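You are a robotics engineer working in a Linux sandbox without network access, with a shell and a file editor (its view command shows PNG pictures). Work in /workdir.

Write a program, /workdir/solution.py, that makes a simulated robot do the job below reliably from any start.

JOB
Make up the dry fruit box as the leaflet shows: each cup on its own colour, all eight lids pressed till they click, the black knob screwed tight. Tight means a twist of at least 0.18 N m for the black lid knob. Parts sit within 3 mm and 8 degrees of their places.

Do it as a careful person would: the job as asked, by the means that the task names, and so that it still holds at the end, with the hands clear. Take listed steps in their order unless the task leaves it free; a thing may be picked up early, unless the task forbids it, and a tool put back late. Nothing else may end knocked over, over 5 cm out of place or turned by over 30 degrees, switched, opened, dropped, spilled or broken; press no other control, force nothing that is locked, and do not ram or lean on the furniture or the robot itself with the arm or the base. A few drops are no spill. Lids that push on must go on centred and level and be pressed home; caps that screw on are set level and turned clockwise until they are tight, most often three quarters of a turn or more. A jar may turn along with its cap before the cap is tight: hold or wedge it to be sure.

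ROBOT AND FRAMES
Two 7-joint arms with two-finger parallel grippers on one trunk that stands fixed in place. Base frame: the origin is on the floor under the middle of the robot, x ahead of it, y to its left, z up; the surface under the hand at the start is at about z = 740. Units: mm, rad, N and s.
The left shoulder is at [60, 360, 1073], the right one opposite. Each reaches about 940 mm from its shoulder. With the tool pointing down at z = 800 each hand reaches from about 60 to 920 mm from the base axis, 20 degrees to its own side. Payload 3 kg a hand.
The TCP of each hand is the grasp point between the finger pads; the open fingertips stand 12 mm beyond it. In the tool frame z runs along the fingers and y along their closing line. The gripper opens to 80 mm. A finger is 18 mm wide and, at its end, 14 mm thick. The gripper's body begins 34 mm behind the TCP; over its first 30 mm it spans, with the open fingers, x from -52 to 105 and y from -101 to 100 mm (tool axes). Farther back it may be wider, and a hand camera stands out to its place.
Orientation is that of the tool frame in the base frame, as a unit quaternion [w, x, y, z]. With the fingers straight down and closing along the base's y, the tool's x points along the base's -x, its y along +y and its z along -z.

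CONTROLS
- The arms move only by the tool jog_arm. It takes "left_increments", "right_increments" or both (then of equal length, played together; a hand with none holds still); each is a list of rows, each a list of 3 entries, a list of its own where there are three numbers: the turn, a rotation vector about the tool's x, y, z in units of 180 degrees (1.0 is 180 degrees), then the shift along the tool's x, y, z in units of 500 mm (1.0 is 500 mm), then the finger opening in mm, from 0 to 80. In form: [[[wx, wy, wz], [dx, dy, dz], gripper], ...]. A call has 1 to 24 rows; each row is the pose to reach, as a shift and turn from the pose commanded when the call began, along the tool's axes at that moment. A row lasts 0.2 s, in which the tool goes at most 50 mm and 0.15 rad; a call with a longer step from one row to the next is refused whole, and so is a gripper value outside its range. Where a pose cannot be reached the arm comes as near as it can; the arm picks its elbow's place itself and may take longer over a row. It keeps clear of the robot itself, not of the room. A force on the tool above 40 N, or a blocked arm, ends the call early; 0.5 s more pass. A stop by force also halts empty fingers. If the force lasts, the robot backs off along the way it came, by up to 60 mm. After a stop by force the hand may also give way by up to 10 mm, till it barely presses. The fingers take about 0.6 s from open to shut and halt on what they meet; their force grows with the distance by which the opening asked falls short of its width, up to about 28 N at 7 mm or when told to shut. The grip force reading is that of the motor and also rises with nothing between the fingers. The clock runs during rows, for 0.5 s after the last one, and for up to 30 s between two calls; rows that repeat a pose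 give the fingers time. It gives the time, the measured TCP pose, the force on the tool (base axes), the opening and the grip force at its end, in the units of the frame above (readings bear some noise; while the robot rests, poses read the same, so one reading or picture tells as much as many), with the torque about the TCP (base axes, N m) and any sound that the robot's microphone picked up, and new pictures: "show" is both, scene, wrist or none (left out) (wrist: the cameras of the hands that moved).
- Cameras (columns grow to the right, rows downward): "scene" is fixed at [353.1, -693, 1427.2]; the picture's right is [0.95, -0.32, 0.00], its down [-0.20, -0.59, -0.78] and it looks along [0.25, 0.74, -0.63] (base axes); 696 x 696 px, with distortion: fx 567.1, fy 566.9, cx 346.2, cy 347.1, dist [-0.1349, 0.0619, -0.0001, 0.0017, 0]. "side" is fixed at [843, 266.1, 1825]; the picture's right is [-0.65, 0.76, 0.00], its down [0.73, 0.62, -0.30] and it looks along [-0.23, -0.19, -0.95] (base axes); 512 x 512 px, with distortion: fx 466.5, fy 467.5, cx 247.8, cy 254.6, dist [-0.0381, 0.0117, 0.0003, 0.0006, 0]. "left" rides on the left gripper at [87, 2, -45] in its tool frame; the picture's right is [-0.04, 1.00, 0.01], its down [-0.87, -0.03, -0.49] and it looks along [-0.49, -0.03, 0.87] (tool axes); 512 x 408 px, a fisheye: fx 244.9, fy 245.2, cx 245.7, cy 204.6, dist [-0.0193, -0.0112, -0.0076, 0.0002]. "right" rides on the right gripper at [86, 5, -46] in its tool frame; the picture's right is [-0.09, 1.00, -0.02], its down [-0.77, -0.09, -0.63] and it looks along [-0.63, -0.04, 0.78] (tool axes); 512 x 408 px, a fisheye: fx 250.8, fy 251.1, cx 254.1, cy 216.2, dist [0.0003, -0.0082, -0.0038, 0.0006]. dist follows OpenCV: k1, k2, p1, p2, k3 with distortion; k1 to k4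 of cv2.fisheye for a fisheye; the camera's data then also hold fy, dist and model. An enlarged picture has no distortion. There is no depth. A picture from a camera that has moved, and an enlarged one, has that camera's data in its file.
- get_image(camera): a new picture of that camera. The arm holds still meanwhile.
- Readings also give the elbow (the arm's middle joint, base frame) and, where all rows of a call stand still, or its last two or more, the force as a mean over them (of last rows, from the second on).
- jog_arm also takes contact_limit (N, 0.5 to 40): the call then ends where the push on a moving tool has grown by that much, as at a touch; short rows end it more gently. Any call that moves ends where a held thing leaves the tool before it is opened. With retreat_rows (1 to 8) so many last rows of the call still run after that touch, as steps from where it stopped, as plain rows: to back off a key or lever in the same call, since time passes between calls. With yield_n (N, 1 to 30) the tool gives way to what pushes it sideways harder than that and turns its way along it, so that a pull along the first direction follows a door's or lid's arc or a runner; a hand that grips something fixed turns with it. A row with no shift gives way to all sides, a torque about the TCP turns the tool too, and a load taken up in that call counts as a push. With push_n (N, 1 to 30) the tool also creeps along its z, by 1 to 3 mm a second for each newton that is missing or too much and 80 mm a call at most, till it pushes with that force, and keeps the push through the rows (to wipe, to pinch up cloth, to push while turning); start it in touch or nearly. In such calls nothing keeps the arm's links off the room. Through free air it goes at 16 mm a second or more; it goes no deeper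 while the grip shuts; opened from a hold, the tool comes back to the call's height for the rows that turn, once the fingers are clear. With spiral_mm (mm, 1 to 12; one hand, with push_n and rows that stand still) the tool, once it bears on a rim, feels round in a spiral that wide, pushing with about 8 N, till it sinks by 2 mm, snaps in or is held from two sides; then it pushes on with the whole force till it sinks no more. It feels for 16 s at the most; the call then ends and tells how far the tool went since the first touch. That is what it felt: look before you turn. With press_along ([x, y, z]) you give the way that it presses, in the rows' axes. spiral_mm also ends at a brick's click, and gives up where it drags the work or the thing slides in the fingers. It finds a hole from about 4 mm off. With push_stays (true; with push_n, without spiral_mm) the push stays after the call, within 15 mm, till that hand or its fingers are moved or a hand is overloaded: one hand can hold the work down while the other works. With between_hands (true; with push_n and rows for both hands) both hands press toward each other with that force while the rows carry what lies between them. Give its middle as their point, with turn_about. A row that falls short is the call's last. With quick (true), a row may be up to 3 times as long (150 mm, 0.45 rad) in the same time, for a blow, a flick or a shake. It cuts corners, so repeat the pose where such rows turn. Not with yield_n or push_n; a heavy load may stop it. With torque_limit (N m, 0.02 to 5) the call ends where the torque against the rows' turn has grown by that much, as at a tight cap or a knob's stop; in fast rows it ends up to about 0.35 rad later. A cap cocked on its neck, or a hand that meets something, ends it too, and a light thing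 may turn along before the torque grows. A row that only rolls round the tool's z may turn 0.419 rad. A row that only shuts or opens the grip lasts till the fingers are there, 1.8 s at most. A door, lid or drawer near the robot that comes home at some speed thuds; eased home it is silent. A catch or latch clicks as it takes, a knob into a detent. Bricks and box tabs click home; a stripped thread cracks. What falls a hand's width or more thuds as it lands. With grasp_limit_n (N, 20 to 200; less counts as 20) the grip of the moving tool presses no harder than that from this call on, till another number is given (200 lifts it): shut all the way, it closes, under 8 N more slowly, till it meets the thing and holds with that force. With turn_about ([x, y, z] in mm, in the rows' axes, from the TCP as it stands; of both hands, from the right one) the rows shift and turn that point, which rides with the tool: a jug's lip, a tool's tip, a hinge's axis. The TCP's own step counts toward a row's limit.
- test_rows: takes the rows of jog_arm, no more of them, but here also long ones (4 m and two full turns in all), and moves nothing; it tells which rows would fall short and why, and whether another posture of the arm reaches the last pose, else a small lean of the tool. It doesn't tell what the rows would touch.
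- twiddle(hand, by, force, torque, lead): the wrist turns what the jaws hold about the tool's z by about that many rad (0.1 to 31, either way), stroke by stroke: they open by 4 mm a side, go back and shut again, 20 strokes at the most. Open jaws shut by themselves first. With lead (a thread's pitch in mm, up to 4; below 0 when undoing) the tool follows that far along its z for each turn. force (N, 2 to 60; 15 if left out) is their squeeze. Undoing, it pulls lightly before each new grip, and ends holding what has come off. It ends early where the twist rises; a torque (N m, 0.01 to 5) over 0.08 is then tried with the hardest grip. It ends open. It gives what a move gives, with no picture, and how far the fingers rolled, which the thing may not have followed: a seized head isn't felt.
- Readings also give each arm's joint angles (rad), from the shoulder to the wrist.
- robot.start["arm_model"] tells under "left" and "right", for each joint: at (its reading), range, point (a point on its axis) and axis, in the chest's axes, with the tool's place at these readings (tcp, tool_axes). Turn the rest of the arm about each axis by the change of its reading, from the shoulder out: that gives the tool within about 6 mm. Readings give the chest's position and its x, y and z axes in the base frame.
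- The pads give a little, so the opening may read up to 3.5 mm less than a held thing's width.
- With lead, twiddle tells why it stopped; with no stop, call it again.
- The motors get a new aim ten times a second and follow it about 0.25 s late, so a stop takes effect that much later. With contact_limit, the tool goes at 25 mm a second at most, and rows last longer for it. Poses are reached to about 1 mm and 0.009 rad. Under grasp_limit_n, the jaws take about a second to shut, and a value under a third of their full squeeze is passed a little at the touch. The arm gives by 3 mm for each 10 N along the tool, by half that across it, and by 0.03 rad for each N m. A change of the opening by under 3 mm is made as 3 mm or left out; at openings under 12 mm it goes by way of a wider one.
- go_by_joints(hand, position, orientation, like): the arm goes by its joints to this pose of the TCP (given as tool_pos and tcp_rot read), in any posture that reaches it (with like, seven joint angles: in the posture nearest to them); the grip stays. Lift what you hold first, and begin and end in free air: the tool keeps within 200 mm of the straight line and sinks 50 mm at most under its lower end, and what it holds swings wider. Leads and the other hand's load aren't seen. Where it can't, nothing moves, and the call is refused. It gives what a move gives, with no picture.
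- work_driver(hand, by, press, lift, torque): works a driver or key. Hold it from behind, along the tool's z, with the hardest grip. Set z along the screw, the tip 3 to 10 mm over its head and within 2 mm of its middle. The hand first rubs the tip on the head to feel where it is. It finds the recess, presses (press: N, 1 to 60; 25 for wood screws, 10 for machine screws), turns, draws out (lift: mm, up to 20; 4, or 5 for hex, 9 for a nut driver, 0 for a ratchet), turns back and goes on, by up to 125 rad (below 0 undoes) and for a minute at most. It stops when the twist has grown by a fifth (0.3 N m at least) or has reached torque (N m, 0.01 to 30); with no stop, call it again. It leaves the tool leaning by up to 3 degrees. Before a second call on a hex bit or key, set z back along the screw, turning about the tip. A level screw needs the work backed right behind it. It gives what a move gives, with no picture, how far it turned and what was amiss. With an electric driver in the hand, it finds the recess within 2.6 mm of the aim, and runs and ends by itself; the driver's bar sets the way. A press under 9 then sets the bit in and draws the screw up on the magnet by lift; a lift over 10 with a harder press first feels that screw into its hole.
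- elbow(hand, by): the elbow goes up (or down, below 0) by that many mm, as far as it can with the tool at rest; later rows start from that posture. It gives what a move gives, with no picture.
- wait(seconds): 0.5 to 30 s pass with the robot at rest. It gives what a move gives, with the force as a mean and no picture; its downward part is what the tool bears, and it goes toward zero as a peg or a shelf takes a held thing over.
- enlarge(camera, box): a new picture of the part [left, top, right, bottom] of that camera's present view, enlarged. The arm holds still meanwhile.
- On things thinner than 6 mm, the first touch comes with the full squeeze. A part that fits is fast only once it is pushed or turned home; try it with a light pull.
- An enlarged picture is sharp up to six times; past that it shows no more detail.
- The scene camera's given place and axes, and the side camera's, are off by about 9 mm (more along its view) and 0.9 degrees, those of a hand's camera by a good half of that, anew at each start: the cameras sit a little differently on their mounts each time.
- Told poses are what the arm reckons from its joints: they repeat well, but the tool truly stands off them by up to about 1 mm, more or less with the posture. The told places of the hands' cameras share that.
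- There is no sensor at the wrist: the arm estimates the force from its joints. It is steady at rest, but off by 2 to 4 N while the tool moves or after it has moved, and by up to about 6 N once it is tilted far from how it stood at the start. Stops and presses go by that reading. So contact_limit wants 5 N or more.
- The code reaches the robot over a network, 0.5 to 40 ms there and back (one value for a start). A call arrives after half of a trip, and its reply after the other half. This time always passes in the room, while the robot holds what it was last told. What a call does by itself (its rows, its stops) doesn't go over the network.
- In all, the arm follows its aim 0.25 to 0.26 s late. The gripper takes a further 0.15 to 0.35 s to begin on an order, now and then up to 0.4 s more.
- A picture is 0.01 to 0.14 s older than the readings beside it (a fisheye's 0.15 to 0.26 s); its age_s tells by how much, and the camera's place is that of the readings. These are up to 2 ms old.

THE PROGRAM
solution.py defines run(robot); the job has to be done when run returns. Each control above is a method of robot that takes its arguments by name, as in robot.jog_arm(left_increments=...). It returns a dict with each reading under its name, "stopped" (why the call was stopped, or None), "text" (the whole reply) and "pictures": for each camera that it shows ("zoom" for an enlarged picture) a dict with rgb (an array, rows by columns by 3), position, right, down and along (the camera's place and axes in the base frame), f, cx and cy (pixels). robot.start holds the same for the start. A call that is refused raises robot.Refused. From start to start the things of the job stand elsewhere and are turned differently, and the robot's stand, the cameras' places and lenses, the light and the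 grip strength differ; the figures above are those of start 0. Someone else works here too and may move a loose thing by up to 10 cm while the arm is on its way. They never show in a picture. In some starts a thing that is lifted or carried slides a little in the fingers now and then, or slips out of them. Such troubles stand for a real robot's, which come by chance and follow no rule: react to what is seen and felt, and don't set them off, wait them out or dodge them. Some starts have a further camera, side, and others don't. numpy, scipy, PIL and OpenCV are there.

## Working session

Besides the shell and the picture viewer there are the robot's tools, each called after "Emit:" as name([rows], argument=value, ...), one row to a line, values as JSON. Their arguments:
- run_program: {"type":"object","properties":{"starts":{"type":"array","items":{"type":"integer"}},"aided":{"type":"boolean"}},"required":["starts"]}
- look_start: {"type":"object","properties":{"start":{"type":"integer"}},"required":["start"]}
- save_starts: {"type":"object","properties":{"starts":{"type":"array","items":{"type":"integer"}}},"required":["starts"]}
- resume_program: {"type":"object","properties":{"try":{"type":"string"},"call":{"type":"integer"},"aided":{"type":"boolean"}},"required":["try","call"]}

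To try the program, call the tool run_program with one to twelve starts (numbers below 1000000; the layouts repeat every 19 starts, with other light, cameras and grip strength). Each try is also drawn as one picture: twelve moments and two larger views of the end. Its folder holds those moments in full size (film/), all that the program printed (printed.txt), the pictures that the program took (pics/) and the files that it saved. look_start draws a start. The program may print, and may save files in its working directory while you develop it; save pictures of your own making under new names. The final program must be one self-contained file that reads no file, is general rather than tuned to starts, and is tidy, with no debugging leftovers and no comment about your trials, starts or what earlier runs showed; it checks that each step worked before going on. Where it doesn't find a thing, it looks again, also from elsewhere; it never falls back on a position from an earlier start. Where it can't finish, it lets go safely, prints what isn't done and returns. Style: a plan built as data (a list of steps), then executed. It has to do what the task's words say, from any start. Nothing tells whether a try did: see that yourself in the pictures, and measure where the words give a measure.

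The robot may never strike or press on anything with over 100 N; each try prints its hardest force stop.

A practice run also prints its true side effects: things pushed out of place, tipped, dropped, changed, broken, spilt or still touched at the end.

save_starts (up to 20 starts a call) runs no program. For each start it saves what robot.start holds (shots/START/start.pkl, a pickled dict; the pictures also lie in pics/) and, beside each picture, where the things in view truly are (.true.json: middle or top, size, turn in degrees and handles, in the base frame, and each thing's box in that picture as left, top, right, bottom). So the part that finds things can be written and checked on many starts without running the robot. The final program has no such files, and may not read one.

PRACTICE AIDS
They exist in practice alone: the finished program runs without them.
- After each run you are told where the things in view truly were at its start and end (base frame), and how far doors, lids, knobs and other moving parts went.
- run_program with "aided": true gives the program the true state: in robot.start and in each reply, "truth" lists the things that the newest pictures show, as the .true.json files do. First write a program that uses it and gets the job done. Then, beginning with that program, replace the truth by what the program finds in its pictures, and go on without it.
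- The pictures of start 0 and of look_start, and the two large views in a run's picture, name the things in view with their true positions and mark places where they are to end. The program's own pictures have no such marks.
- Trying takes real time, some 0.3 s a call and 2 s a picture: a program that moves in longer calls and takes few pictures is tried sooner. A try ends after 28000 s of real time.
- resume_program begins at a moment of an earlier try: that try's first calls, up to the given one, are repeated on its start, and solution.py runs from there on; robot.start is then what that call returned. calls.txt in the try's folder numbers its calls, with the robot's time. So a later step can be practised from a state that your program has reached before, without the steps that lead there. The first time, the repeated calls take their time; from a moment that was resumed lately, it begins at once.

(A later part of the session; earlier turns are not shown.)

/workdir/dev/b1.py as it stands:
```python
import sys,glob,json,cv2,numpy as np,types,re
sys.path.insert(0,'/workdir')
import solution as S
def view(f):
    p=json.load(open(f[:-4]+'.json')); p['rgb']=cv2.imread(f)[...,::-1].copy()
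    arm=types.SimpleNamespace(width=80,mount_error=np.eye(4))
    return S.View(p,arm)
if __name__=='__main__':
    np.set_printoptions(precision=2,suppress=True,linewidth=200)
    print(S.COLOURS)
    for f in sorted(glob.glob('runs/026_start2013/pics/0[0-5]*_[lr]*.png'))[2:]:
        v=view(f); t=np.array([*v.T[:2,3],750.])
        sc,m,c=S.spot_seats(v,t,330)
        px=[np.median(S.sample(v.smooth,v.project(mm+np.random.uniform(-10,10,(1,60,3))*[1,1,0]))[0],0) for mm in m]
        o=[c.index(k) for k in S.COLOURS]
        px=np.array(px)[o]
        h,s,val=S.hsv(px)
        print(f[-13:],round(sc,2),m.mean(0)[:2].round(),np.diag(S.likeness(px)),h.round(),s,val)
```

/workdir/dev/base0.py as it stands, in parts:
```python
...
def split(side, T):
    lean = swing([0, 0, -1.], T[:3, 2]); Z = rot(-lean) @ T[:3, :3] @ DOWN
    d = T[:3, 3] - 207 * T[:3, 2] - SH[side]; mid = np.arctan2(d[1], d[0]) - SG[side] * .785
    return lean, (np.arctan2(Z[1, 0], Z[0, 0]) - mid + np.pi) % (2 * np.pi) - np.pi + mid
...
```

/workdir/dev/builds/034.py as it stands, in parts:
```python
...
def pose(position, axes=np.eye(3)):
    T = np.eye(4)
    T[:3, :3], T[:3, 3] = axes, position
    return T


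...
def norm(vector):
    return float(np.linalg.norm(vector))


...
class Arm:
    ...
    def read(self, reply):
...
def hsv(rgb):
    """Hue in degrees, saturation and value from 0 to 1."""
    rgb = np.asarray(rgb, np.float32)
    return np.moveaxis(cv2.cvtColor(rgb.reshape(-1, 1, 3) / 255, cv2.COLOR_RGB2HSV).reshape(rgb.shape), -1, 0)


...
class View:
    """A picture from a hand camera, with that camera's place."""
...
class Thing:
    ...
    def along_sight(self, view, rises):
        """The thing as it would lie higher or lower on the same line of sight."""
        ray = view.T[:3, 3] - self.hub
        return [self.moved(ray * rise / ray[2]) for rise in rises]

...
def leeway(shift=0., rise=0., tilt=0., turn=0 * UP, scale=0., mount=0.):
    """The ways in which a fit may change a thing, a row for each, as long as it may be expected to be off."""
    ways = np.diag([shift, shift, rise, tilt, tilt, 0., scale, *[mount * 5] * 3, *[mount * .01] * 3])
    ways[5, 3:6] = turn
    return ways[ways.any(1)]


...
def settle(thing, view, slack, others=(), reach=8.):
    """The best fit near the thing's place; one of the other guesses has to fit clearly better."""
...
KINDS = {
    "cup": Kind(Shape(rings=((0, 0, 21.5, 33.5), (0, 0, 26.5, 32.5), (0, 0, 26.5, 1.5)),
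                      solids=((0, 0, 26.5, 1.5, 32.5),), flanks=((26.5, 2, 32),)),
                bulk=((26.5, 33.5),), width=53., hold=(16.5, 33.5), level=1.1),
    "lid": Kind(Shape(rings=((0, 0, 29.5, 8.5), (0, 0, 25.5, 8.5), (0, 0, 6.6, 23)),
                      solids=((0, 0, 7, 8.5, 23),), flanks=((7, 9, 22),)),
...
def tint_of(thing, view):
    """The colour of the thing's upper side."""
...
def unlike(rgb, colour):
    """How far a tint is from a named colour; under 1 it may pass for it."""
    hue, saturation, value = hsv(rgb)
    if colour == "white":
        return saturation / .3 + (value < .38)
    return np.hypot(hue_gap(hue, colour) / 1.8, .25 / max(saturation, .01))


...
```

View /tmp/m.png

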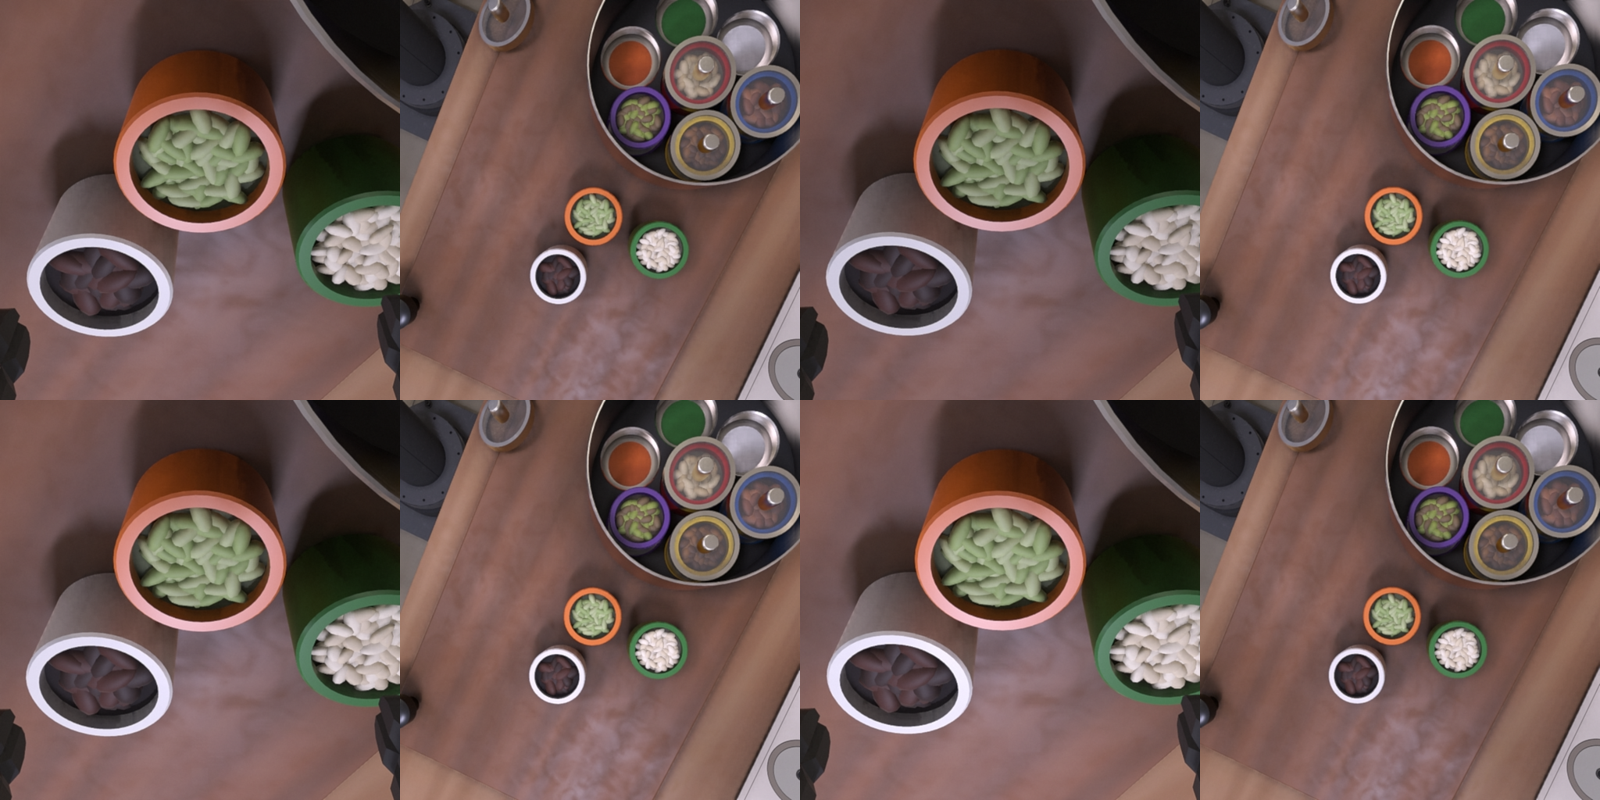

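```bash
cd /workdir; cat src/c_view.py src/e_parts.py; sed -n 1,110p src/d_fit.py
```

```text
# ---------------------------------------------------------------- pictures

HUES = {"red": (358, 14), "orange": (22, 13), "yellow": (47, 15), "green": (132, 28), "blue": (216, 28), "purple": (270, 28)}
COLOURS = (*HUES, "white")


def told_pose(picture):
    axes = np.column_stack([picture["right"], picture["down"], picture["along"]])
    return pose(picture["position"], Rotation.from_matrix(axes).as_matrix())


def sample(image, uv):
    uv = np.asarray(uv, np.float32)
    return cv2.remap(image, uv[..., 0], uv[..., 1], cv2.INTER_LINEAR, borderMode=cv2.BORDER_REPLICATE)


def hsv(rgb):
    """Hue in degrees, saturation and value from 0 to 1."""
    rgb = np.asarray(rgb, np.float32)
    return np.moveaxis(cv2.cvtColor(rgb.reshape(-1, 1, 3) / 255, cv2.COLOR_RGB2HSV).reshape(rgb.shape), -1, 0)


def hue_gap(hue, colour):
    """How far a hue lies from a colour's, in widths of that colour's band."""
    middle, width = HUES[colour]
    return ((hue - middle + 180) % 360 - 180) / width


def likeness(rgb):
    """How well the pixels match each of COLOURS, from 0 to 1."""
    hue, saturation, value = hsv(rgb)
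    vivid = np.clip((saturation - .25) / .2, 0, 1) * np.clip(value / .1, 0, 1)
    tints = [vivid * np.exp(-hue_gap(hue, colour) ** 2) for colour in HUES]
    return np.array(tints + [np.clip((.4 - saturation) / .2, 0, 1) * np.clip((value - .25) / .3, 0, 1)], np.float32)


class View:
    """A picture from a hand camera, with that camera's place."""

    def __init__(self, picture, arm, told=None):
        self.arm, self.rgb = arm, picture["rgb"]
        self.told = told_pose(picture) if told is None else told
        self.focal = np.array([picture["f"], picture.get("fy", picture["f"])])
        self.middle = np.array([picture["cx"], picture["cy"]])
        self.fisheye = picture["dist"] if picture.get("model") == "fisheye" else None
        self.smooth = cv2.GaussianBlur(self.rgb.astype(np.float32), (0, 0), .9)
        grain = np.median(np.linalg.norm(np.diff(self.smooth[::4], axis=1), axis=-1))
        self.faintest = max(2.5, 3.5 * grain)
        self.opening = arm.width
        self.screens = ()   # things that hide what is behind them

    def past(self, *screens):
        view = copy(self)
        view.screens = screens
        return view

    @property
    def T(self):
        return self.told @ self.arm.mount_error

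    def project(self, points, T=None):
        T = self.T if T is None else T
        local = (np.asarray(points, float) - T[:3, 3]) @ T[:3, :3]
        if self.fisheye is None:
            scale = 1 / np.maximum(local[..., 2], 1.)
        else:
            radius = np.hypot(local[..., 0], local[..., 1]) + 1e-9
            angle = np.minimum(np.arctan2(radius, local[..., 2]), 1.4)
            scale = angle * np.polyval([*self.fisheye[::-1], 1], angle ** 2) / radius
        return local[..., :2] * scale[..., None] * self.focal + self.middle

    def holds(self, uv, margin=3):
        inside = ((uv > margin) & (uv < np.array(self.rgb.shape[1::-1]) - 1 - margin)).all(-1)
        if self.fisheye is not None:
            inside &= np.linalg.norm((uv - self.middle) / self.focal, axis=-1) < 1.
        return inside

    def behind_fingers(self, points):
        to_tool = self.arm.mount @ np.linalg.inv(self.told)
        eye = carried(to_tool, self.T[:3, 3])
        rays = carried(to_tool, points) - eye
        hidden = np.zeros(points.shape[:-1], bool)
        for x in (-10., 0., 10.):
            share = (x - eye[0]) / np.minimum(rays[..., 0], -1e-6)
            _, y, z = np.moveaxis(eye + rays * share[..., None], -1, 0)
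            out = np.abs(y) - self.opening / 2
            hidden |= (share < 1) & (z < TIP + 1) & (out > -1) & (out < 17 + np.clip(-z, 0, 15))
        return hidden

    def plan(self, centre, half, step):
        """The picture laid on the level plane through centre: colours, points, and which are seen."""
        offsets = np.arange(-half, half + step, step)
        x, y = np.meshgrid(offsets, offsets)
        points = centre + np.stack([x, y, 0 * x], -1)
        uv = self.project(points)
        return sample(self.smooth, uv), points, self.holds(uv)


# ---------------------------------------------------------------- the parts (mm, at scale 1)

SEAT_PITCH = 61.65
SEATS = np.vstack([[0, 0, 0], SEAT_PITCH * heading(turns(6))])
SEAT_DISC = 20.7        # radius of a seat's coloured disc
BOX_FLOOR = 3.          # the seats' height over the board
BOX_RADIUS = 96.2
BOX_RIM = 56.           # over the seats
COVER_ON_BOX = 48.5     # the window lid's foot over the seats
WASHER = 12.6           # the collar's place over the window lid's foot
STUD = 33.              # the stud's tip over the window lid's foot
THREAD = 6.5            # how far the knob sinks as it is screwed on
LEAD = 1.25             # the thread's pitch
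BOARD = 12.             # the board's thickness


@dataclass(frozen=True)
class Kind:
    shape: Shape
    bulk: tuple             # (radius, top): cylinders that enclose it
    width: float            # where the fingers take it
    hold: tuple             # the heights between which they take it
    level: float            # its foot over the seats when it is set in its place


KINDS = {
    "cup": Kind(Shape(rings=((0, 0, 21.5, 33.5), (0, 0, 26.5, 32.5), (0, 0, 26.5, 1.5)),
                      solids=((0, 0, 26.5, 1.5, 32.5),), flanks=((26.5, 2, 32),)),
                bulk=((26.5, 33.5),), width=53., hold=(16.5, 33.5), level=1.1),
    "lid": Kind(Shape(rings=((0, 0, 29.5, 8.5), (0, 0, 25.5, 8.5), (0, 0, 6.6, 23)),
                      solids=((0, 0, 7, 8.5, 23),), flanks=((7, 9, 22),)),
                bulk=((29.5, 8.5), (7, 24)), width=14., hold=(10, 24), level=28.2),
    "cover": Kind(Shape(rings=((0, 0, 81, 11), (0, 0, 99.6, 10.4), (0, 0, 12, WASHER)),
                        solids=((0, 0, 5, WASHER, STUD),), flanks=((5, 14, 25),)),
                  bulk=((100, 11), (5, STUD)), width=10., hold=(14.2, 28), level=COVER_ON_BOX),
    "collar": Kind(Shape(rings=((0, 0, 17, 9), (0, 0, 6.45, 12), (0, 0, 17, 0)),
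                         solids=((0, 0, 17, 0, 9),), flanks=((17, 1, 8),)),
                   bulk=((17, 12),), width=34., hold=(1.5, 9), level=COVER_ON_BOX + WASHER),
    "knob": Kind(Shape(rings=((0, 0, 17, 21.7), (0, 0, 17, 15.7), (0, 0, 17, 27.8), (0, 0, 10.2, 0), (0, 0, 12.5, 32)),
                       solids=((0, 0, 17, 15.7, 27.8), (0, 0, 10.2, 0, 16.5), (0, 0, 12.5, 27, 32), (0, 0, 15, 27, 30)),
                       flanks=((17, 15.7, 27.8), (10.2, 0, 13)), smooth=True),
                 bulk=((17, 32),), width=34., hold=(14.5, 29), level=COVER_ON_BOX + STUD - 1.7 - THREAD),
}


def box_shape(filling, covered=False):
    """The box with what its seats hold so far: None, "cup" or "lid" for each."""
    def rings_of(kind, x=0, y=0):
        return [(x, y, radius, KINDS[kind].level + height) for _, _, radius, height in KINDS[kind].shape.rings[:2]]

    if covered:
        return Shape(tuple(rings_of("cover")))
    rings, solids = [(0, 0, BOX_RADIUS, BOX_RIM)], []
    for (x, y, _), content in zip(SEATS, filling):
        if content:
            rings += rings_of(content, x, y)
            solids += [(x, y, radius - .5, 0, KINDS[content].level + top - 1) for radius, top in KINDS[content].bulk]
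        else:
            rings.append((x, y, SEAT_DISC, 0))
    return Shape(tuple(rings), tuple(solids), mouth=(BOX_RADIUS - 3, BOX_RIM))


def girth(thing):
    return KINDS[thing.kind].bulk[0][0] * thing.scale


def as_block(thing):
    solids = [(0, 0, radius + 1.5, -1, top + 1) for radius, top in KINDS[thing.kind].bulk]
    return replace(thing, shape=Shape((), tuple(solids)))


def overlaps(thing, others):
    return any(norm((thing.hub - other.hub)[:2]) < girth(other) + 5 for other in others)


def underside(thing):
    """Points round the lower and upper edge of the thing's widest part."""
    radius, top = KINDS[thing.kind].bulk[0]
    ring = radius * heading(turns(16))
    return carried(thing.T, np.vstack([ring, ring + UP * top]) * thing.scale)


def lowest(thing):
    return underside(thing)[:, 2].min()


# ---------------------------------------------------------------- fitting shapes to pictures

def crosses(points, eye, solids, behind=False):
    """Which lines from the eye to the points (or on behind them) pass through one of the cylinders."""
    rays = eye - points
    rise = np.where(np.abs(rays[:, 2]) < 1e-6, 1e-6, rays[:, 2])
    crossed = np.zeros(len(points), bool)
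    for x, y, radius, low, high in solids:
        shares = [(z - points[:, 2]) / rise for z in (low + .3, high - .3)]
        enter, leave = np.sort(np.clip(shares, -1 if behind else 0, 1), 0)
        start = points[:, :2] - [x, y]
        nearest = np.clip(-(start * rays[:, :2]).sum(1) / ((rays[:, :2] ** 2).sum(1) + 1e-9), enter, leave)
        crossed |= (enter < leave) & (np.linalg.norm(start + nearest[:, None] * rays[:, :2], axis=1) < radius - .3)
    return crossed


@dataclass(frozen=True)
class Shape:
    """The edges of a part at scale 1, with the origin in the middle of its foot."""
    rings: tuple            # (x, y, radius, height)
    solids: tuple = ()      # (x, y, radius, low, high): cylinders that hide what is behind them
    flanks: tuple = ()      # (radius, low, high): cylinders whose side lines show
    mouth: tuple = ()       # (radius, height): an opening through which all below it is seen
    smooth: bool = False    # only its silhouette shows

    def outline(self, eye):
        """Points on the edges that show from eye, and the edges' directions there."""
        points, along = [], []
        for x, y, radius, height in self.rings:
            angles = turns(int(np.clip(2.2 * radius, 16, 100)))
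            points.append(radius * heading(angles) + [x, y, height])
            along.append(heading(angles + np.pi / 2))
        for radius, low, high in self.flanks:
            if norm(eye[:2]) > max(1.5 * radius, .3 * abs(eye[2])):
                heights = np.arange(low + 1, high, 2.5)[:, None]
                for side in (-1, 1):
                    angle = np.arctan2(eye[1], eye[0]) + side * np.arccos(radius / norm(eye[:2]))
                    points.append(radius * heading(angle) + heights * UP)
                    along.append(np.ones_like(heights) * UP)
        points, along = np.vstack(points), np.vstack(along)
        shows = ~self.hides(points, eye)
        return points[shows], along[shows]

    def hides(self, points, eye):
        hidden = crosses(points, eye, self.solids, self.smooth)
        if self.mouth:
            radius, height = self.mouth
            crossing = points + (eye - points) * ((height - points[:, 2]) / (eye[2] - points[:, 2]))[:, None]
            hidden |= (points[:, 2] < height - 3) & (np.linalg.norm(crossing[:, :2], axis=1) > radius)
        return hidden


@dataclass(eq=False)
class Thing:
    kind: str
    shape: Shape
    T: np.ndarray
    scale: float
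    colour: str = ""        # of cups alone
    tint: tuple = ()        # its colour as the camera saw it
    match: float = 0.       # the share of its outline that was last found in the pictures
    snags: tuple = ()       # closing lines along which the fingers failed to take it

    @property
    def part(self):
        return self.kind, self.colour

    @property
    def foot(self):
        return self.T[:3, 3]

    @property
    def axis(self):
        return self.T[:3, 2]

    @property
    def tilt(self):
        return float(np.arccos(np.clip(self.T[2, 2], -1, 1)))

    @property
    def fallen(self):
        return self.tilt > .7

    @property
    def hub(self):
        """The point of its axis at the height of its first ring."""
        return self.point(self.shape.rings[0][3])

    def point(self, height):
        return self.foot + self.axis * height * self.scale

    def local(self, points):
        return carried(np.linalg.inv(self.T), points) / self.scale

    def turned_to(self, axis):
        return replace(self, T=pose(self.hub, rot(swing(self.axis, axis))) @ shifted(self.T, -self.hub))

    def tumbled_to(self, axis):
        """Turned about the middle of its body."""
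        turned, middle = self.turned_to(axis), np.mean(self.shape.solids[0][3:])
        return turned.moved(self.point(middle) - turned.point(middle))

    def moved(self, by):
        return replace(self, T=shifted(self.T, by))

    def along_sight(self, view, rises):
        """The thing as it would lie higher or lower on the same line of sight."""
        ray = view.T[:3, 3] - self.hub
        return [self.moved(ray * rise / ray[2]) for rise in rises]
```

```bash
cd /workdir/dev; python3 - <<'EOF'
from b1 import *
np.set_printoptions(precision=2,suppress=True)
for f in ('313','315','307'):
    v=view(f'/workdir/runs/034_start60004/pics/{f}_zoom.png')
    best=None
    for sc in (.96,1.,1.04):
        g=S.Thing('cup',S.KINDS['cup'].shape,S.pose([702,-186,758]),sc)
        t=S.settle(g,v,S.leeway(15,6),g.along_sight(v,(-8,-4,4,8)),8.)
        tint=S.tint_of(t,v)
        print(f,sc,t.foot,round(t.match,2),tint,np.array(S.hsv(tint)),{c:round(float(S.unlike(tint,c)),2) for c in S.COLOURS})
EOF
```

```text
Traceback (most recent call last):
  File "<stdin>", line 8, in <module>
  File "/workdir/solution.py", line 574, in settle
    others = sorted((slide(guess, view, reach) for guess in others), key=lambda guess: -guess.match)
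  File "/workdir/solution.py", line 574, in <genexpr>
    others = sorted((slide(guess, view, reach) for guess in others), key=lambda guess: -guess.match)
                     ~~~~~^^^^^^^^^^^^^^^^^^^^
  File "/workdir/solution.py", line 504, in slide
    points, uv, normal, density = thing.trace(view)
                                  ~~~~~~~~~~~^^^^^^
  File "/workdir/solution.py", line 470, in trace
    keep = view.holds(uv) & ~view.behind_fingers(room)
                             ~~~~~~~~~~~~~~~~~~~^^^^^^
  File "/workdir/solution.py", line 331, in behind_fingers
    to_tool = self.arm.mount @ np.linalg.inv(self.told)
              ^^^^^^^^^^^^^^
AttributeError: 'types.SimpleNamespace' object has no attribute 'mount'
```

```bash
cd /workdir; cat src/g_plan.py src/b_arm.py
```

```text
# ---------------------------------------------------------------- planning how to take and put a part

HOVER = 62.         # the hand's height over a part while it looks at it
DETOUR = 3.         # what it costs to put a part down and take it anew
AWKWARD = 18.       # a cost that makes a wider search worth while
# The hand cannot turn a part over by quite a right angle without touching the board. A part taken at
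# the first pitch is put down as if held at the second, and settles by the difference.
EASED = {1.22: 1., 2.2: 1.95, 2.78: 2.53}


@dataclass(frozen=True)
class Grip:
    pitch: float    # the fingers' lean against the part's axis
    shift: float    # how far that axis lies off the middle of the pads
    short: float    # by how much the fingers stop short of a full hold

    @property
    def cost(self):
        return 4 * min(abs(self.pitch), .5) ** 2 + (self.shift / 5) ** 4 + .2 * self.short

    @property
    def eased(self):
        return replace(self, pitch=np.sign(self.pitch) * EASED.get(abs(self.pitch), abs(self.pitch)))

    def tool(self, thing, yaw, cant=0.):
        """The tool's pose on the thing; yaw counts round the thing's axis, and a cant will tip the thing as it is gripped."""
        low, high = np.array(KINDS[thing.kind].hold) * thing.scale
        height, depth = (low + high + self.short * np.cos(self.pitch)) / 2, (high - low - self.short) / 2
        if thing.kind in ("lid", "cover", "collar") and abs(self.pitch) < 1:
            height = low + depth * np.cos(self.pitch) + 9 * abs(np.sin(self.pitch)) + 23 * abs(cant)
        axes = rot(swing(UP, thing.axis)) @ rot(heading(yaw) * cant) @ tool_axes(yaw, self.pitch)
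        return pose(thing.foot + thing.axis * height - axes @ [self.shift, 0, TIP - depth], axes)


@dataclass
class Stance:
    """A way for a hand to stand at a thing."""
    cost: float
    thing: Thing
    T: np.ndarray
    gap: float      # the room that is left round the fingers


@dataclass
class Route:
    cost: float
    arm: Arm = None
    take: Stance = None
    put: Stance = None
    grip: Grip = None


def way_out(T):
    """The direction nearest to up in which open fingers leave what is between them."""
    return unit(UP - T[2, 1] * T[:3, 1])


class Planner:
    """Chooses the arm, the grip and, where one reach will not do, a place to put the part down on the way."""

    def __init__(self, bench, thing, thorough=False):
        self.bench, self.thing = bench, thing
        self.cants = (0, .08, -.08, .16, -.16) if thorough else (0,)
        others = [other for other in bench.loose + bench.fitted if other is not thing]
        self.obstacles = np.array([(0, 0, 0, 0)] + [
            (*other.point(top / 2)[:2], other.scale * (radius + top / 2 * np.sin(other.tilt)),
             max(other.point(top)[2], other.foot[2]) + radius * np.sin(other.tilt))
            for other in others for radius, top in KINDS[other.kind].bulk])
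        pitches = (.12, .25, .42) + (.33, .6, .8) * thorough + (np.pi / 2, *EASED, *EASED.values()) * thing.fallen
        shifts = (0, 2.5, -2.5, 4.5, -4.5) if thing.kind == "cup" and not thing.fallen else (0,)
        depths = {"cup": (0, 3, 6), "knob": (0, 2.5, 5)}.get(thing.kind, (0,))
        self.grips = [Grip(*values) for values in itertools.product((0, *pitches, *-np.array(pitches)), shifts, depths)]

    def gaps(self, thing, T, opening):
        """The room left between the fingers and other things, between them and the box's wall, and round the hand's body."""
        bench = self.bench
        fingers, body = (carried(T, points) for points in hand_points(opening))
        if fingers[:, 2].min() < lowest(thing) + .5:
            return np.full(3, -np.inf)
        points = np.vstack([fingers, body])
        beside = np.linalg.norm(points[:, None, :2] - self.obstacles[:, :2], axis=-1) - self.obstacles[:, 2]
        things = np.maximum(beside, 3 * (points[:, 2:] - self.obstacles[:, 3])).min(1)
        things = np.minimum(things, (points[:, 2] - bench.backdrop(points)) / 2)
        local = bench.box.local(points)
        outside = (np.hypot(local[:, 0], local[:, 1]) - BOX_RADIUS) * (-1 if bench.in_box(thing.hub) else 1)
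        wall = np.maximum(outside - 1.2, local[:, 2] - BOX_RIM)
        radius, top = KINDS[thing.kind].bulk[0]
        local = thing.local(body)
        own = np.maximum(np.hypot(local[:, 0], local[:, 1]) - radius, np.abs(local[:, 2] - top / 2) - top / 2)
        floor = body[:, 2].min() - min(bench.board, lowest(thing) + 4)
        count = len(fingers)
        room = min(things[count:].min(), wall[count:].min(), own.min(), floor + 2) - 3
        return np.array([things[:count].min(), wall[:count].min(), room])

    def stances(self, thing, grips):
        """The best stance at the thing for each arm and grip that has one."""
        seat = thing.kind == "cup" and self.bench.in_box(thing.hub)
        first = bearing(thing.axis if thing.tilt > .01 else thing.foot - self.bench.box.foot)
        yaws = first + np.concatenate([turns(24)] + [turns(2) + off for off in (-.17, -.1, -.05, .05, .1, .17) if seat])
        cants = self.cants if thing is self.thing else (0,)
        opening = KINDS[thing.kind].width * thing.scale + (3 if seat else 8)

        @lru_cache(maxsize=None)
        def options(arm, pitch):
            """The yaws and cants that the arm can take, the easiest first."""
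            found = []
            for yaw, cant in itertools.product(yaws, cants) if norm(thing.hub - arm.shoulder) < 1000 else ():
                T = Grip(pitch, 0, 0).tool(thing, yaw, cant)
                if T[2, 2] < -.35 and abs(T[2, 1]) < .2:
                    strain = max(arm.strain(T), arm.strain(shifted(T, UP * HOVER)))
                    lean = 4 * (1 + T[2, 2]) + 8 * abs(T[2, 1]) + (girth(thing) * cant) ** 2 / 6
                    snags = sum(6 * (T[:3, 1] @ line) ** 6 for line in thing.snags)
                    found.append((strain + lean + snags + .15 * (1 + T[0, 0]), yaw, cant))
            return sorted(found)

        table = {}
        for arm, grip in itertools.product(self.bench.arms, grips):
            best = Stance(np.inf, thing, None, 0)
            for cost, yaw, cant in options(arm, grip.pitch):
                if cost >= best.cost:
                    break
                T = grip.tool(thing, yaw, cant)
                gaps = self.gaps(thing, T, opening)
                cost += np.sum((np.maximum(5 - gaps, 0) / 3) ** 2) * (1 - grip.short / 20)
                if cost < best.cost and np.all(gaps > [-8 if seat else -2.5, -2, 0]):
                    best = Stance(cost, thing, T, gaps[:2].min())
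            if best.cost < np.inf:
                table[arm, grip] = best
        return table

    def risk(self, x, y):
        """What it costs to leave a thing that can roll this near to the table's front edge."""
        return self.thing.fallen * max(0., -self.bench.depth(np.array([x, y, self.bench.board]))) / 60

    def resting_places(self):
        """The thing as it could be put down on free parts of the board, where both arms reach it best."""
        bench, thing = self.bench, self.thing
        blocks = np.vstack([self.obstacles[:, :3], [*bench.box.foot[:2], BOX_RADIUS * bench.scale + 10]])
        spots = []
        for x, y in itertools.product(range(300, 800, 12), range(-400, 450, 12)):
            room = (np.hypot(blocks[:, 0] - x, blocks[:, 1] - y) - blocks[:, 2]).min() - girth(thing)
            if room > 12 and cv2.pointPolygonTest(bench.area, (x, y), True) > 18:
                spots.append((np.hypot(x - 430, y) + 40 * self.risk(x, y) - 4 * min(room, 110 if thing.fallen else 40), x, y))
        chosen = []
        for _, x, y in sorted(spots):
            if len(chosen) < 5 and all(np.hypot(x - a, y - b) > 70 for a, b in chosen):
                chosen.append((x, y))
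        axes = [UP] + leanings(np.pi / 2, 4) * thing.fallen
        return [bench.on_board(replace(thing, T=pose([x, y, 0]), snags=()).turned_to(axis)) for x, y in chosen for axis in axes]

    @staticmethod
    def join(takes, puts):
        routes = [Route(take.cost + put.cost + grip.cost + extra, arm, take, put, grip) for (arm, grip), take in takes.items()
                  for extra, put in enumerate((puts.get((arm, grip)), puts.get((arm, grip.eased)))) if put]
        return min(routes, key=lambda route: route.cost, default=Route(np.inf))

    def route(self, goal):
        """The first leg of the best way to bring the thing to the goal."""
        takes = self.stances(self.thing, self.grips)
        puts = self.stances(goal, [grip for grip in self.grips if abs(grip.pitch) < (.01 if goal.kind == "knob" else .5)])
        best = Route(np.inf) if self.thing.fallen else self.join(takes, puts)
        least = min((put.cost + grip.cost for (_, grip), put in puts.items()), default=np.inf)
        if best.cost > least + DETOUR:
            places = self.resting_places()
            stops = [self.stances(place, self.grips) for place in places]
            hops = np.array([[self.join(stop, other).cost + DETOUR for other in stops] for stop in stops])
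            rests = np.array([self.join(stop, puts).cost for stop in stops])
            for _ in stops[:2]:
                rests = np.minimum(rests, (hops + rests).min(1))
            for place, stop, rest in zip(places, stops, rests):
                leg = self.join(takes, stop)
                leg.cost += DETOUR + self.risk(*place.hub[:2]) + rest
                best = min(best, leg, key=lambda route: route.cost)
        return best


# ---------------------------------------------------------------- the arms

WIDE = 80.          # full finger opening
TIP = 12.           # fingertips beyond the TCP
MAX_ROWS = 24


@lru_cache(maxsize=64)
def hand_points(opening):
    """Points on the fingers, and on the hand's body, camera and wrist, in the tool frame."""
    fingers = [(x * (9 + up / 30), side * (opening / 2 + y * (14 + .28 * up)), TIP - up)
               for up in range(0, 46, 4) for x in (-1, 0, 1) for y in (0, .5, 1) for side in (-1, 1)]
    profile = (-52, -45), (-40, -39), (-27, -34), (-10, -34), (8, -34), (24, -34), (34, -42)
    body = [(x, y, z) for x, z in profile for y in range(-102, 103, 17)]
    camera = [(x, y, z) for x, z in ((66, -36), (85, -32), (106, -34)) for y in (-20, 0, 20)]
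    wrist = [radius * heading(turns(12)) - UP * back for radius, back in ((55, 110), (60, 160), (80, 215))]
    return np.array(fingers), np.vstack([body, camera, *wrist])


class Arm:
    """One arm: its readings, what it can reach, and moves to poses in the base frame."""

    def __init__(self, robot, side):
        self.robot, self.side = robot, side
        self.sign = 1 if side == "left" else -1
        start = robot.start
        model = start["arm_model"][side]
        shoulder, elbow, wrist = np.array(model["point"])[[0, 3, 4]]
        hand, along = model["tcp"] - wrist, np.array(model["axis"][6])
        self.shoulder = shoulder + start["chest position"]
        self.upper, self.fore = norm(elbow - shoulder), norm(wrist - elbow)
        self.drop, self.crank = abs(hand @ along), norm(np.cross(hand, along))
        self.roll_range = model["range"][6]
        self.opening = WIDE
        self.clicks = 0
        self.misses = []    # poses that it was sent to and did not reach
        self.read(start)
        self.aim = self.T
        self.lens = start["pictures"][side]
        self.mount = np.linalg.inv(self.T) @ told_pose(self.lens)
        self.mount_error = np.eye(4)

    def read(self, reply):
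        w, x, y, z = reply[f"{self.side}_tcp_rot"]
        self.T = pose(reply[f"{self.side}_tool_pos"], Rotation.from_quat([x, y, z, w]).as_matrix())
        self.width = reply[f"{self.side}_gripper_width"]
        self.squeeze = reply[f"{self.side}_grip_force"]
        self.torque = np.array(reply[f"{self.side}_torque"])
        self.roll = reply[f"{self.side}_joint angles"][6]
        self.clicks += bool(re.search("heard:.*(snap|click)", reply["text"]))
        return reply

    def posture(self, T):
        """With the elbow up: the span from shoulder to wrist, the last joint's angle, and the wrist's downward bend."""
        along = T[:3, 2]
        back = T[:3, 3] - self.drop * along - self.shoulder
        forearm = back
        for _ in range(3):
            out = unit(forearm - (forearm @ along) * along)
            wrist = back - self.crank * out
            span, line = norm(wrist), unit(wrist)
            dip = np.arccos(np.clip((span ** 2 + self.fore ** 2 - self.upper ** 2) / (2 * span * self.fore), -1, 1)) + .21
            under = unit(line[2] * line - UP)
            forearm = line * np.cos(dip) + under * np.sin(dip)
        middle = np.mean(self.roll_range)
        roll = middle + wrap(self.sign * np.arctan2(-out @ T[:3, 1], -out @ T[:3, 0]) - middle)
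        return span, roll, along @ (under * np.cos(dip) - line * np.sin(dip))

    def strain(self, T):
        """How awkward a pose is: 0 when easy, infinite when out of reach."""
        span, roll, bend = self.posture(T)
        slack = self.upper + self.fore - span
        spare = min(roll - self.roll_range[0], self.roll_range[1] - roll)
        if slack < 16 or span < 225 or spare < .3:
            return np.inf
        folded = max(0, 1 - span / 300) * (4 + 12 * max(0, np.cos(roll))) + (max(0, 260 - span) / 16) ** 2
        overbent = (max(0, .1 - bend) / .12) ** 2
        missed = sum(norm((T - miss)[:3, 3]) < 80 and norm((T - miss)[:3, :3].ravel()) < .6 for miss in self.misses)
        return max(0, 1 - slack / 45) ** 2 * 3 + folded + overbent + max(0, 1 - spare / 1.2) ** 2 + 10 * missed

    def lean_and_yaw(self, T):
        """The tool's lean, and its yaw counted the way that the last joint can turn."""
        lean = swing(-UP, T[:3, 2])
        level = rot(-lean) @ T[:3, :3] @ FINGERS_DOWN
        x, y, _ = T[:3, 3] - self.drop * T[:3, 2] - self.shoulder
        near = np.arctan2(y, x) + self.sign * self.posture(T)[1]
        return lean, near + wrap(np.arctan2(level[1, 0], level[0, 0]) - near)

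    def between(self, A, B, step, turn):
        (lean_a, yaw_a), (lean_b, yaw_b) = self.lean_and_yaw(A), self.lean_and_yaw(B)
        way = B[:3, 3] - A[:3, 3]
        count = 1 + int(max(norm(way) / step, (norm(lean_b - lean_a) + abs(yaw_b - yaw_a)) / turn))
        return [pose(A[:3, 3] + t * way, rot(lean_a + t * (lean_b - lean_a)) @ tool_axes(yaw_a + t * (yaw_b - yaw_a)))
                for t in np.arange(1, count + 1) / count]

    def play(self, poses, **options):
        """Runs the poses as rows; stops with the first call that ends early."""
        for first in range(0, len(poses), MAX_ROWS):
            chunk = poses[first:first + MAX_ROWS]
            steps = [np.linalg.inv(self.aim) @ T for T in chunk]
            rows = [[(rotvec(D[:3, :3]) / np.pi).tolist(), (D[:3, 3] / 500).tolist(), self.opening] for D in steps]
            reply = self.read(self.robot.jog_arm(**{f"{self.side}_increments": rows}, **options))
            self.aim = chunk[-1]
            missed = "out of reach" in reply["text"]
            self.misses += poses[-1:] * missed
            if reply["stopped"] or missed or "push_n" in options:
                self.aim = pose(self.T[:3, 3], self.aim[:3, :3])
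            self.resync(reply)
            if reply["stopped"] or missed:
                break
        return reply

    def resync(self, reply):
        """Rows count from the commanded pose; where that is in doubt, the measured one stands in for it."""
        miss = np.linalg.inv(self.aim) @ self.T
        if "the measured one" in reply["text"] or norm(rotvec(miss[:3, :3])) > .02:
            self.aim = self.T
        elif norm(miss[:3, 3]) > 1.5:
            self.aim = pose(self.T[:3, 3], self.aim[:3, :3])

    def move(self, *goals, opening=None, step=45., turn=.14, rest=0, **options):
        if opening is not None:
            self.opening = float(np.clip(opening, 0, WIDE))
        poses = [T for A, B in zip((self.aim,) + goals, goals) for T in self.between(A, B, step, turn)]
        return self.play(poses + poses[-1:] * rest, **options)

    def turn(self, angle, **options):
        """Rolls the hand clockwise, as seen from above; gives the twist that it then reads."""
        self.move(self.aim @ pose(0, rot(UP * angle)), turn=.2, **options)
        return self.torque[2]

    def wind_back(self, angle):
        """Rolls the hand back till it has room to turn clockwise by the angle."""
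        room = abs(self.roll - self.roll_range[self.sign < 0]) - .4
        if room < angle:
            self.turn(room - angle)

    def twiddle(self, **options):
        reply = self.read(self.robot.twiddle(hand=self.side, **options))
        self.aim, self.opening = self.T, min(self.width, WIDE)
        return reply

    def park(self):
        home = pose([330, 540 * self.sign, 1100], tool_axes(0))
        if norm(home[:3, 3] - self.T[:3, 3]) > 10:
            self.move(at_height(self.T, max(self.T[2, 3], 960)), home)

    def camera(self):
        return self.T @ self.mount @ self.mount_error

    def look(self, centre=None, radius=None):
        """A picture from the hand: all of it, or enlarged round a ball in the room."""
        if centre is None:
            return View(self.robot.get_image(camera=self.side)["pictures"][self.side], self)
        whole = View(self.lens, self, self.T @ self.mount)
        rows, columns = whole.rgb.shape[:2]
        angle = np.arcsin(min(radius / norm(centre - whole.T[:3, 3]), 1))
        half = np.clip(whole.focal[0] * angle, 42, 135)
        u, v = np.clip(whole.project(centre), half, [columns - half, rows - half])
        box = [int(u - half), int(v - half), int(u + half), int(v + half)]
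        return View(self.robot.enlarge(camera=self.side, box=box)["pictures"]["zoom"], self)
```

```bash
cd /workdir/dev; python3 - <<'EOF'
from b1 import *
np.set_printoptions(precision=2,suppress=True)
S.View.behind_fingers=lambda self,p: np.zeros(p.shape[:-1],bool)
for f in ('313','315','307'):
    v=view(f'/workdir/runs/034_start60004/pics/{f}_zoom.png')
    best=None
    for sc in (.96,1.,1.04):
        g=S.Thing('cup',S.KINDS['cup'].shape,S.pose([702,-186,758]),sc)
        t=S.settle(g,v,S.leeway(15,6),g.along_sight(v,(-8,-4,4,8)),8.)
        tint=S.tint_of(t,v)
        print(f,sc,t.foot,round(t.match,2),tint,np.array(S.hsv(tint)),{c:round(float(S.unlike(tint,c)),2) for c in S.COLOURS})
EOF
cd ..; grep -h "^    ex cup" runs/0[23]*/printed.txt | wc -l; ls dev
```

```text
313 0.96 [ 702.43 -192.29  758.98] 0.43 [140.97 104.45  89.28] [17.62  0.37  0.55] {'red': 1.03, 'orange': 0.71, 'yellow': 1.28, 'green': 2.37, 'blue': 3.28, 'purple': 2.24, 'white': 1.22}
313 1.0 [ 698.3  -191.51  765.73] 0.5 [196.61 128.02 119.49] [6.64 0.39 0.77] {'red': 0.72, 'orange': 0.92, 'yellow': 1.63, 'green': 2.57, 'blue': 3.06, 'purple': 2.02, 'white': 1.31}
313 1.04 [ 700.36 -194.55  759.62] 0.47 [194.63 126.76 117.61] [7.12 0.4  0.76] {'red': 0.73, 'orange': 0.9, 'yellow': 1.61, 'green': 2.56, 'blue': 3.06, 'purple': 2.03, 'white': 1.32}
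315 0.96 [ 698.62 -194.89  763.52] 0.56 [153.89 100.31  72.05] [20.72  0.53  0.6 ] {'red': 1.02, 'orange': 0.47, 'yellow': 1.08, 'green': 2.26, 'blue': 3.3, 'purple': 2.25, 'white': 1.77}
315 1.0 [ 698.53 -195.13  754.53] 0.54 [176.9  104.79  69.82] [19.6   0.61  0.69] {'red': 0.95, 'orange': 0.43, 'yellow': 1.1, 'green': 2.27, 'blue': 3.27, 'purple': 2.21, 'white': 2.02}
315 1.04 [ 701.06 -196.34  768.98] 1.0 [225.71 124.83  76.38] [19.47  0.66  0.89] {'red': 0.93, 'orange': 0.39, 'yellow': 1.09, 'green': 2.26, 'blue': 3.27, 'purple': 2.2, 'white': 2.21}
307 0.96 [ 696.   -185.55  766.86] 0.44 [119.55  74.1   46.48] [22.68  0.61  0.47] {'red': 1.06, 'orange': 0.41, 'yellow': 0.99, 'green': 2.21, 'blue': 3.33, 'purple': 2.27, 'white': 2.04}
307 1.0 [ 697.34 -188.06  773.24] 0.95 [218.53 150.48 149.85] [0.55 0.31 0.86] {'red': 0.8, 'orange': 1.21, 'yellow': 1.9, 'green': 2.73, 'blue': 2.98, 'purple': 1.96, 'white': 1.05}
307 1.04 [ 699.4  -192.35  761.48] 0.5 [145.97  76.    57.13] [12.74  0.61  0.57] {'red': 0.71, 'orange': 0.57, 'yellow': 1.33, 'green': 2.4, 'blue': 3.14, 'purple': 2.08, 'white': 2.03}
4283
a.png
b.png
b1.py
b2.py
b3.py
b4.py
b5.py
b6.py
b7.py
base0.py
box0.pkl
build.sh
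builds
c1.py
c2.py
c3.py
ed.py
ends.py
exp1.py
exp2.py
final_026.py
final_034.py
g1.py
g10.py
g11.py
g2.py
g3.py
g4.py
g5.py
g6.py
g7.py
g8.py
g9.py
j1.py
j2.py
k1.py
k2.py
k3.py
k4.py
k5.py
k6.py
knob
knob2
l1.py
lay
lint.py
load.py
o1.txt
o2.txt
odd.py
odd2.py
p1.py
plan.py
rec.py
resume.py
sheet.py
side0.png
side1.png
side2.png
sum.sh
survey.py
t1.py
t10.py
t11.py
t12.py
t13.py
t14.py
t2.py
t3.py
t4.py
t5.py
t6.py
t7.py
t8.py
t9.py
tab.py
vis0.py
w1.py
w2.py
w3.py
```

```bash
cd /workdir/dev; cat rec.py; cat build.sh; python3 - <<'EOF'
from b1 import *
import re
np.set_printoptions(precision=2,suppress=True,linewidth=200)
rows={}
for f in glob.glob('/workdir/runs/0[123]*/printed.txt'):
    txt=open(f).read()
    found={m[1]:np.array(m[2].split(),float) for m in re.finditer(r'FOUND cup (\w+) \[(.*?)\]',txt)}
    for m in re.finditer(r'^    ex cup (\w*) \[(.*?)\] (\d+) ([\d.]+) \[(.*?)\] (\w+) (\w+) (\w+)',txt,re.M):
        foot=np.array(m[2].split(),float); 
        if float(m[4])<.8: continue
        for c,p in found.items():
            if np.linalg.norm(p-foot)<8:
                rows.setdefault((c,bool(m[1])),[]).append((*S.hsv(np.array(m[5].split(),float)),f.split('/')[-2]))
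for k,v in sorted(rows.items()):
    a=np.array([r[:3] for r in v]); h=(a[:,0]+60)%360-60
    print(k,len(v),'hue',np.percentile(h,[0,1,5,50,95,99,100]).round(),'sat',np.percentile(a[:,1],[0,1,5,50,95,100]))
for k in (('orange',False),('orange',True),('red',False),('red',True)):
    print(k,[(round(float(r[0])),round(float(r[1]),2),r[3]) for r in sorted(rows[k],key=lambda r:r[1])[:8]])
EOF
du -sh ../runs; df -h /workdir | tail -1
```

```text
# ---- development shim
import pickle as _pk, traceback as _tb, time as _tm
class _Rec:
    def __init__(s, robot):
        s._r = robot; s.start = robot.start; s.Refused = robot.Refused
        s._f = open('rec.pkl', 'wb'); _pk.dump(('start', {}, s._pack(robot.start)), s._f); s.n = 0
    def _pack(s, r):
        r = dict(r); r['pictures'] = {c: {**p, 'rgb': cv2.imencode('.png', p['rgb'])[1]} for c, p in r.get('pictures', {}).items()}
        return r
    def __getattr__(s, name):
        def call(**kw):
            s.n += 1
            try: r = getattr(s._r, name)(**kw)
            except s.Refused as e:
                _pk.dump((name, kw, str(e)), s._f); print('#%d REFUSED' % s.n, e); raise
            _pk.dump((name, kw, s._pack(r)), s._f); s._f.flush()
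            if 't' in r:
                h = kw.get('hand') or ('left' if 'left_increments' in kw else 'right')
                extra = [l for l in r['text'].split('\n') if not l.startswith(('left_', 'right_', 'chest', 't:')) and 'joints allow' not in l]
                o = {k: v for k, v in kw.items() if 'incr' not in k and k != 'press_along'}
                extra = [re.sub(r"stopped in row (\d+) .*force on the tool changed.*", r'touch@\1', l) for l in extra]
                print('  #%d' % s.n, r['t'], h[0], r[h + '_tool_pos'], 'F', r[h + '_wrist_force'], 'Tz', r[h + '_torque'][2], 'w', r[h + '_gripper_width'], r[h + '_grip_force'], o or '', extra or '')
            else: print('  #%d' % s.n, name)
            return r
        return call
_run = run
def run(robot):
    t = _tm.process_time()
    try: _run(_Rec(robot))
    except Exception: print(_tb.format_exc())
    print('cpu', round(_tm.process_time() - t)); print('\n' * 3000)
#!/bin/sh
cd /workdir
if [ "$1" = final ]; then cat src/[a-z]_*.py | grep -v '#dev$' > solution.py; else cat src/[a-z]_*.py dev/rec.py > solution.py; fi
n=$(ls runs | tail -1 | cut -c1-3); cp solution.py dev/builds/$(printf %03d $(expr $n + 1)).py
python3 -m py_compile solution.py && wc -l solution.py; rm -rf __pycache__
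('blue', False) 75 hue [210. 213. 216. 221. 225. 226. 226.] sat [0.45 0.45 0.48 0.6  0.71 0.74]
('blue', True) 105 hue [211. 215. 216. 221. 226. 227. 228.] sat [0.26 0.29 0.44 0.66 0.73 0.75]
('green', False) 79 hue [103. 103. 109. 122. 131. 135. 139.] sat [0.21 0.26 0.33 0.46 0.55 0.58]
('green', True) 103 hue [108. 108. 112. 124. 136. 141. 154.] sat [0.26 0.29 0.41 0.5  0.56 0.6 ]
('orange', False) 67 hue [16. 17. 21. 25. 31. 32. 32.] sat [0.38 0.4  0.47 0.74 0.83 0.88]
('orange', True) 108 hue [14. 16. 18. 25. 30. 30. 31.] sat [0.48 0.52 0.63 0.78 0.89 0.93]
('purple', False) 81 hue [254. 257. 260. 270. 281. 284. 284.] sat [0.32 0.37 0.39 0.48 0.54 0.57]
('purple', True) 102 hue [251. 256. 260. 268. 278. 283. 284.] sat [0.3  0.31 0.4  0.52 0.58 0.62]
('red', False) 69 hue [-7. -6. -4.  4.  9. 10. 10.] sat [0.35 0.45 0.56 0.74 0.8  0.81]
('red', True) 96 hue [-11.  -7.  -5.   2.   8.   9.   9.] sat [0.41 0.42 0.59 0.75 0.83 0.87]
('white', False) 68 hue [-60. -47. -21.  60. 258. 283. 290.] sat [0.   0.   0.   0.05 0.11 0.11]
('white', True) 94 hue [-55. -53. -23.  62. 256. 290. 293.] sat [0.   0.   0.01 0.05 0.12 0.16]
('yellow', False) 70 hue [41. 43. 45. 50. 59. 60. 61.] sat [0.55 0.56 0.57 0.73 0.84 0.9 ]
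('yellow', True) 97 hue [40. 41. 43. 50. 57. 61. 64.] sat [0.35 0.4  0.56 0.76 0.87 0.93]
('orange', False) [(23, 0.38, '025_start149'), (20, 0.41, '028_start30017'), (17, 0.45, '020_start121'), (21, 0.45, '017_start9'), (16, 0.52, '025_start140'), (24, 0.53, '023_start130'), (25, 0.54, '023_start127'), (26, 0.55, '033_start40008')]
('orange', True) [(14, 0.48, '025_start135'), (23, 0.51, '017_start7'), (30, 0.55, '016_start16'), (18, 0.56, '016_start10'), (30, 0.6, '016_start16'), (27, 0.63, '016_start8'), (21, 0.64, '014_start5'), (21, 0.64, '015_start5')]
('red', False) [(353, 0.35, '019_start112'), (2, 0.49, '023_start131'), (10, 0.52, '028_start2013'), (4, 0.56, '028_start30017'), (357, 0.56, '020_start116'), (3, 0.59, '025_start149'), (5, 0.59, '028_start30018'), (7, 0.6, '023_start130')]
('red', True) [(356, 0.41, '015_start17'), (357, 0.42, '014_start17'), (0, 0.49, '023_start128'), (359, 0.52, '014_start17'), (3, 0.54, '025_start138'), (359, 0.61, '017_start11'), (5, 0.63, '033_start40006'), (349, 0.63, '016_start10')]
9.3G	../runs
/dev/vda        252G   12G   70G  15% /
```

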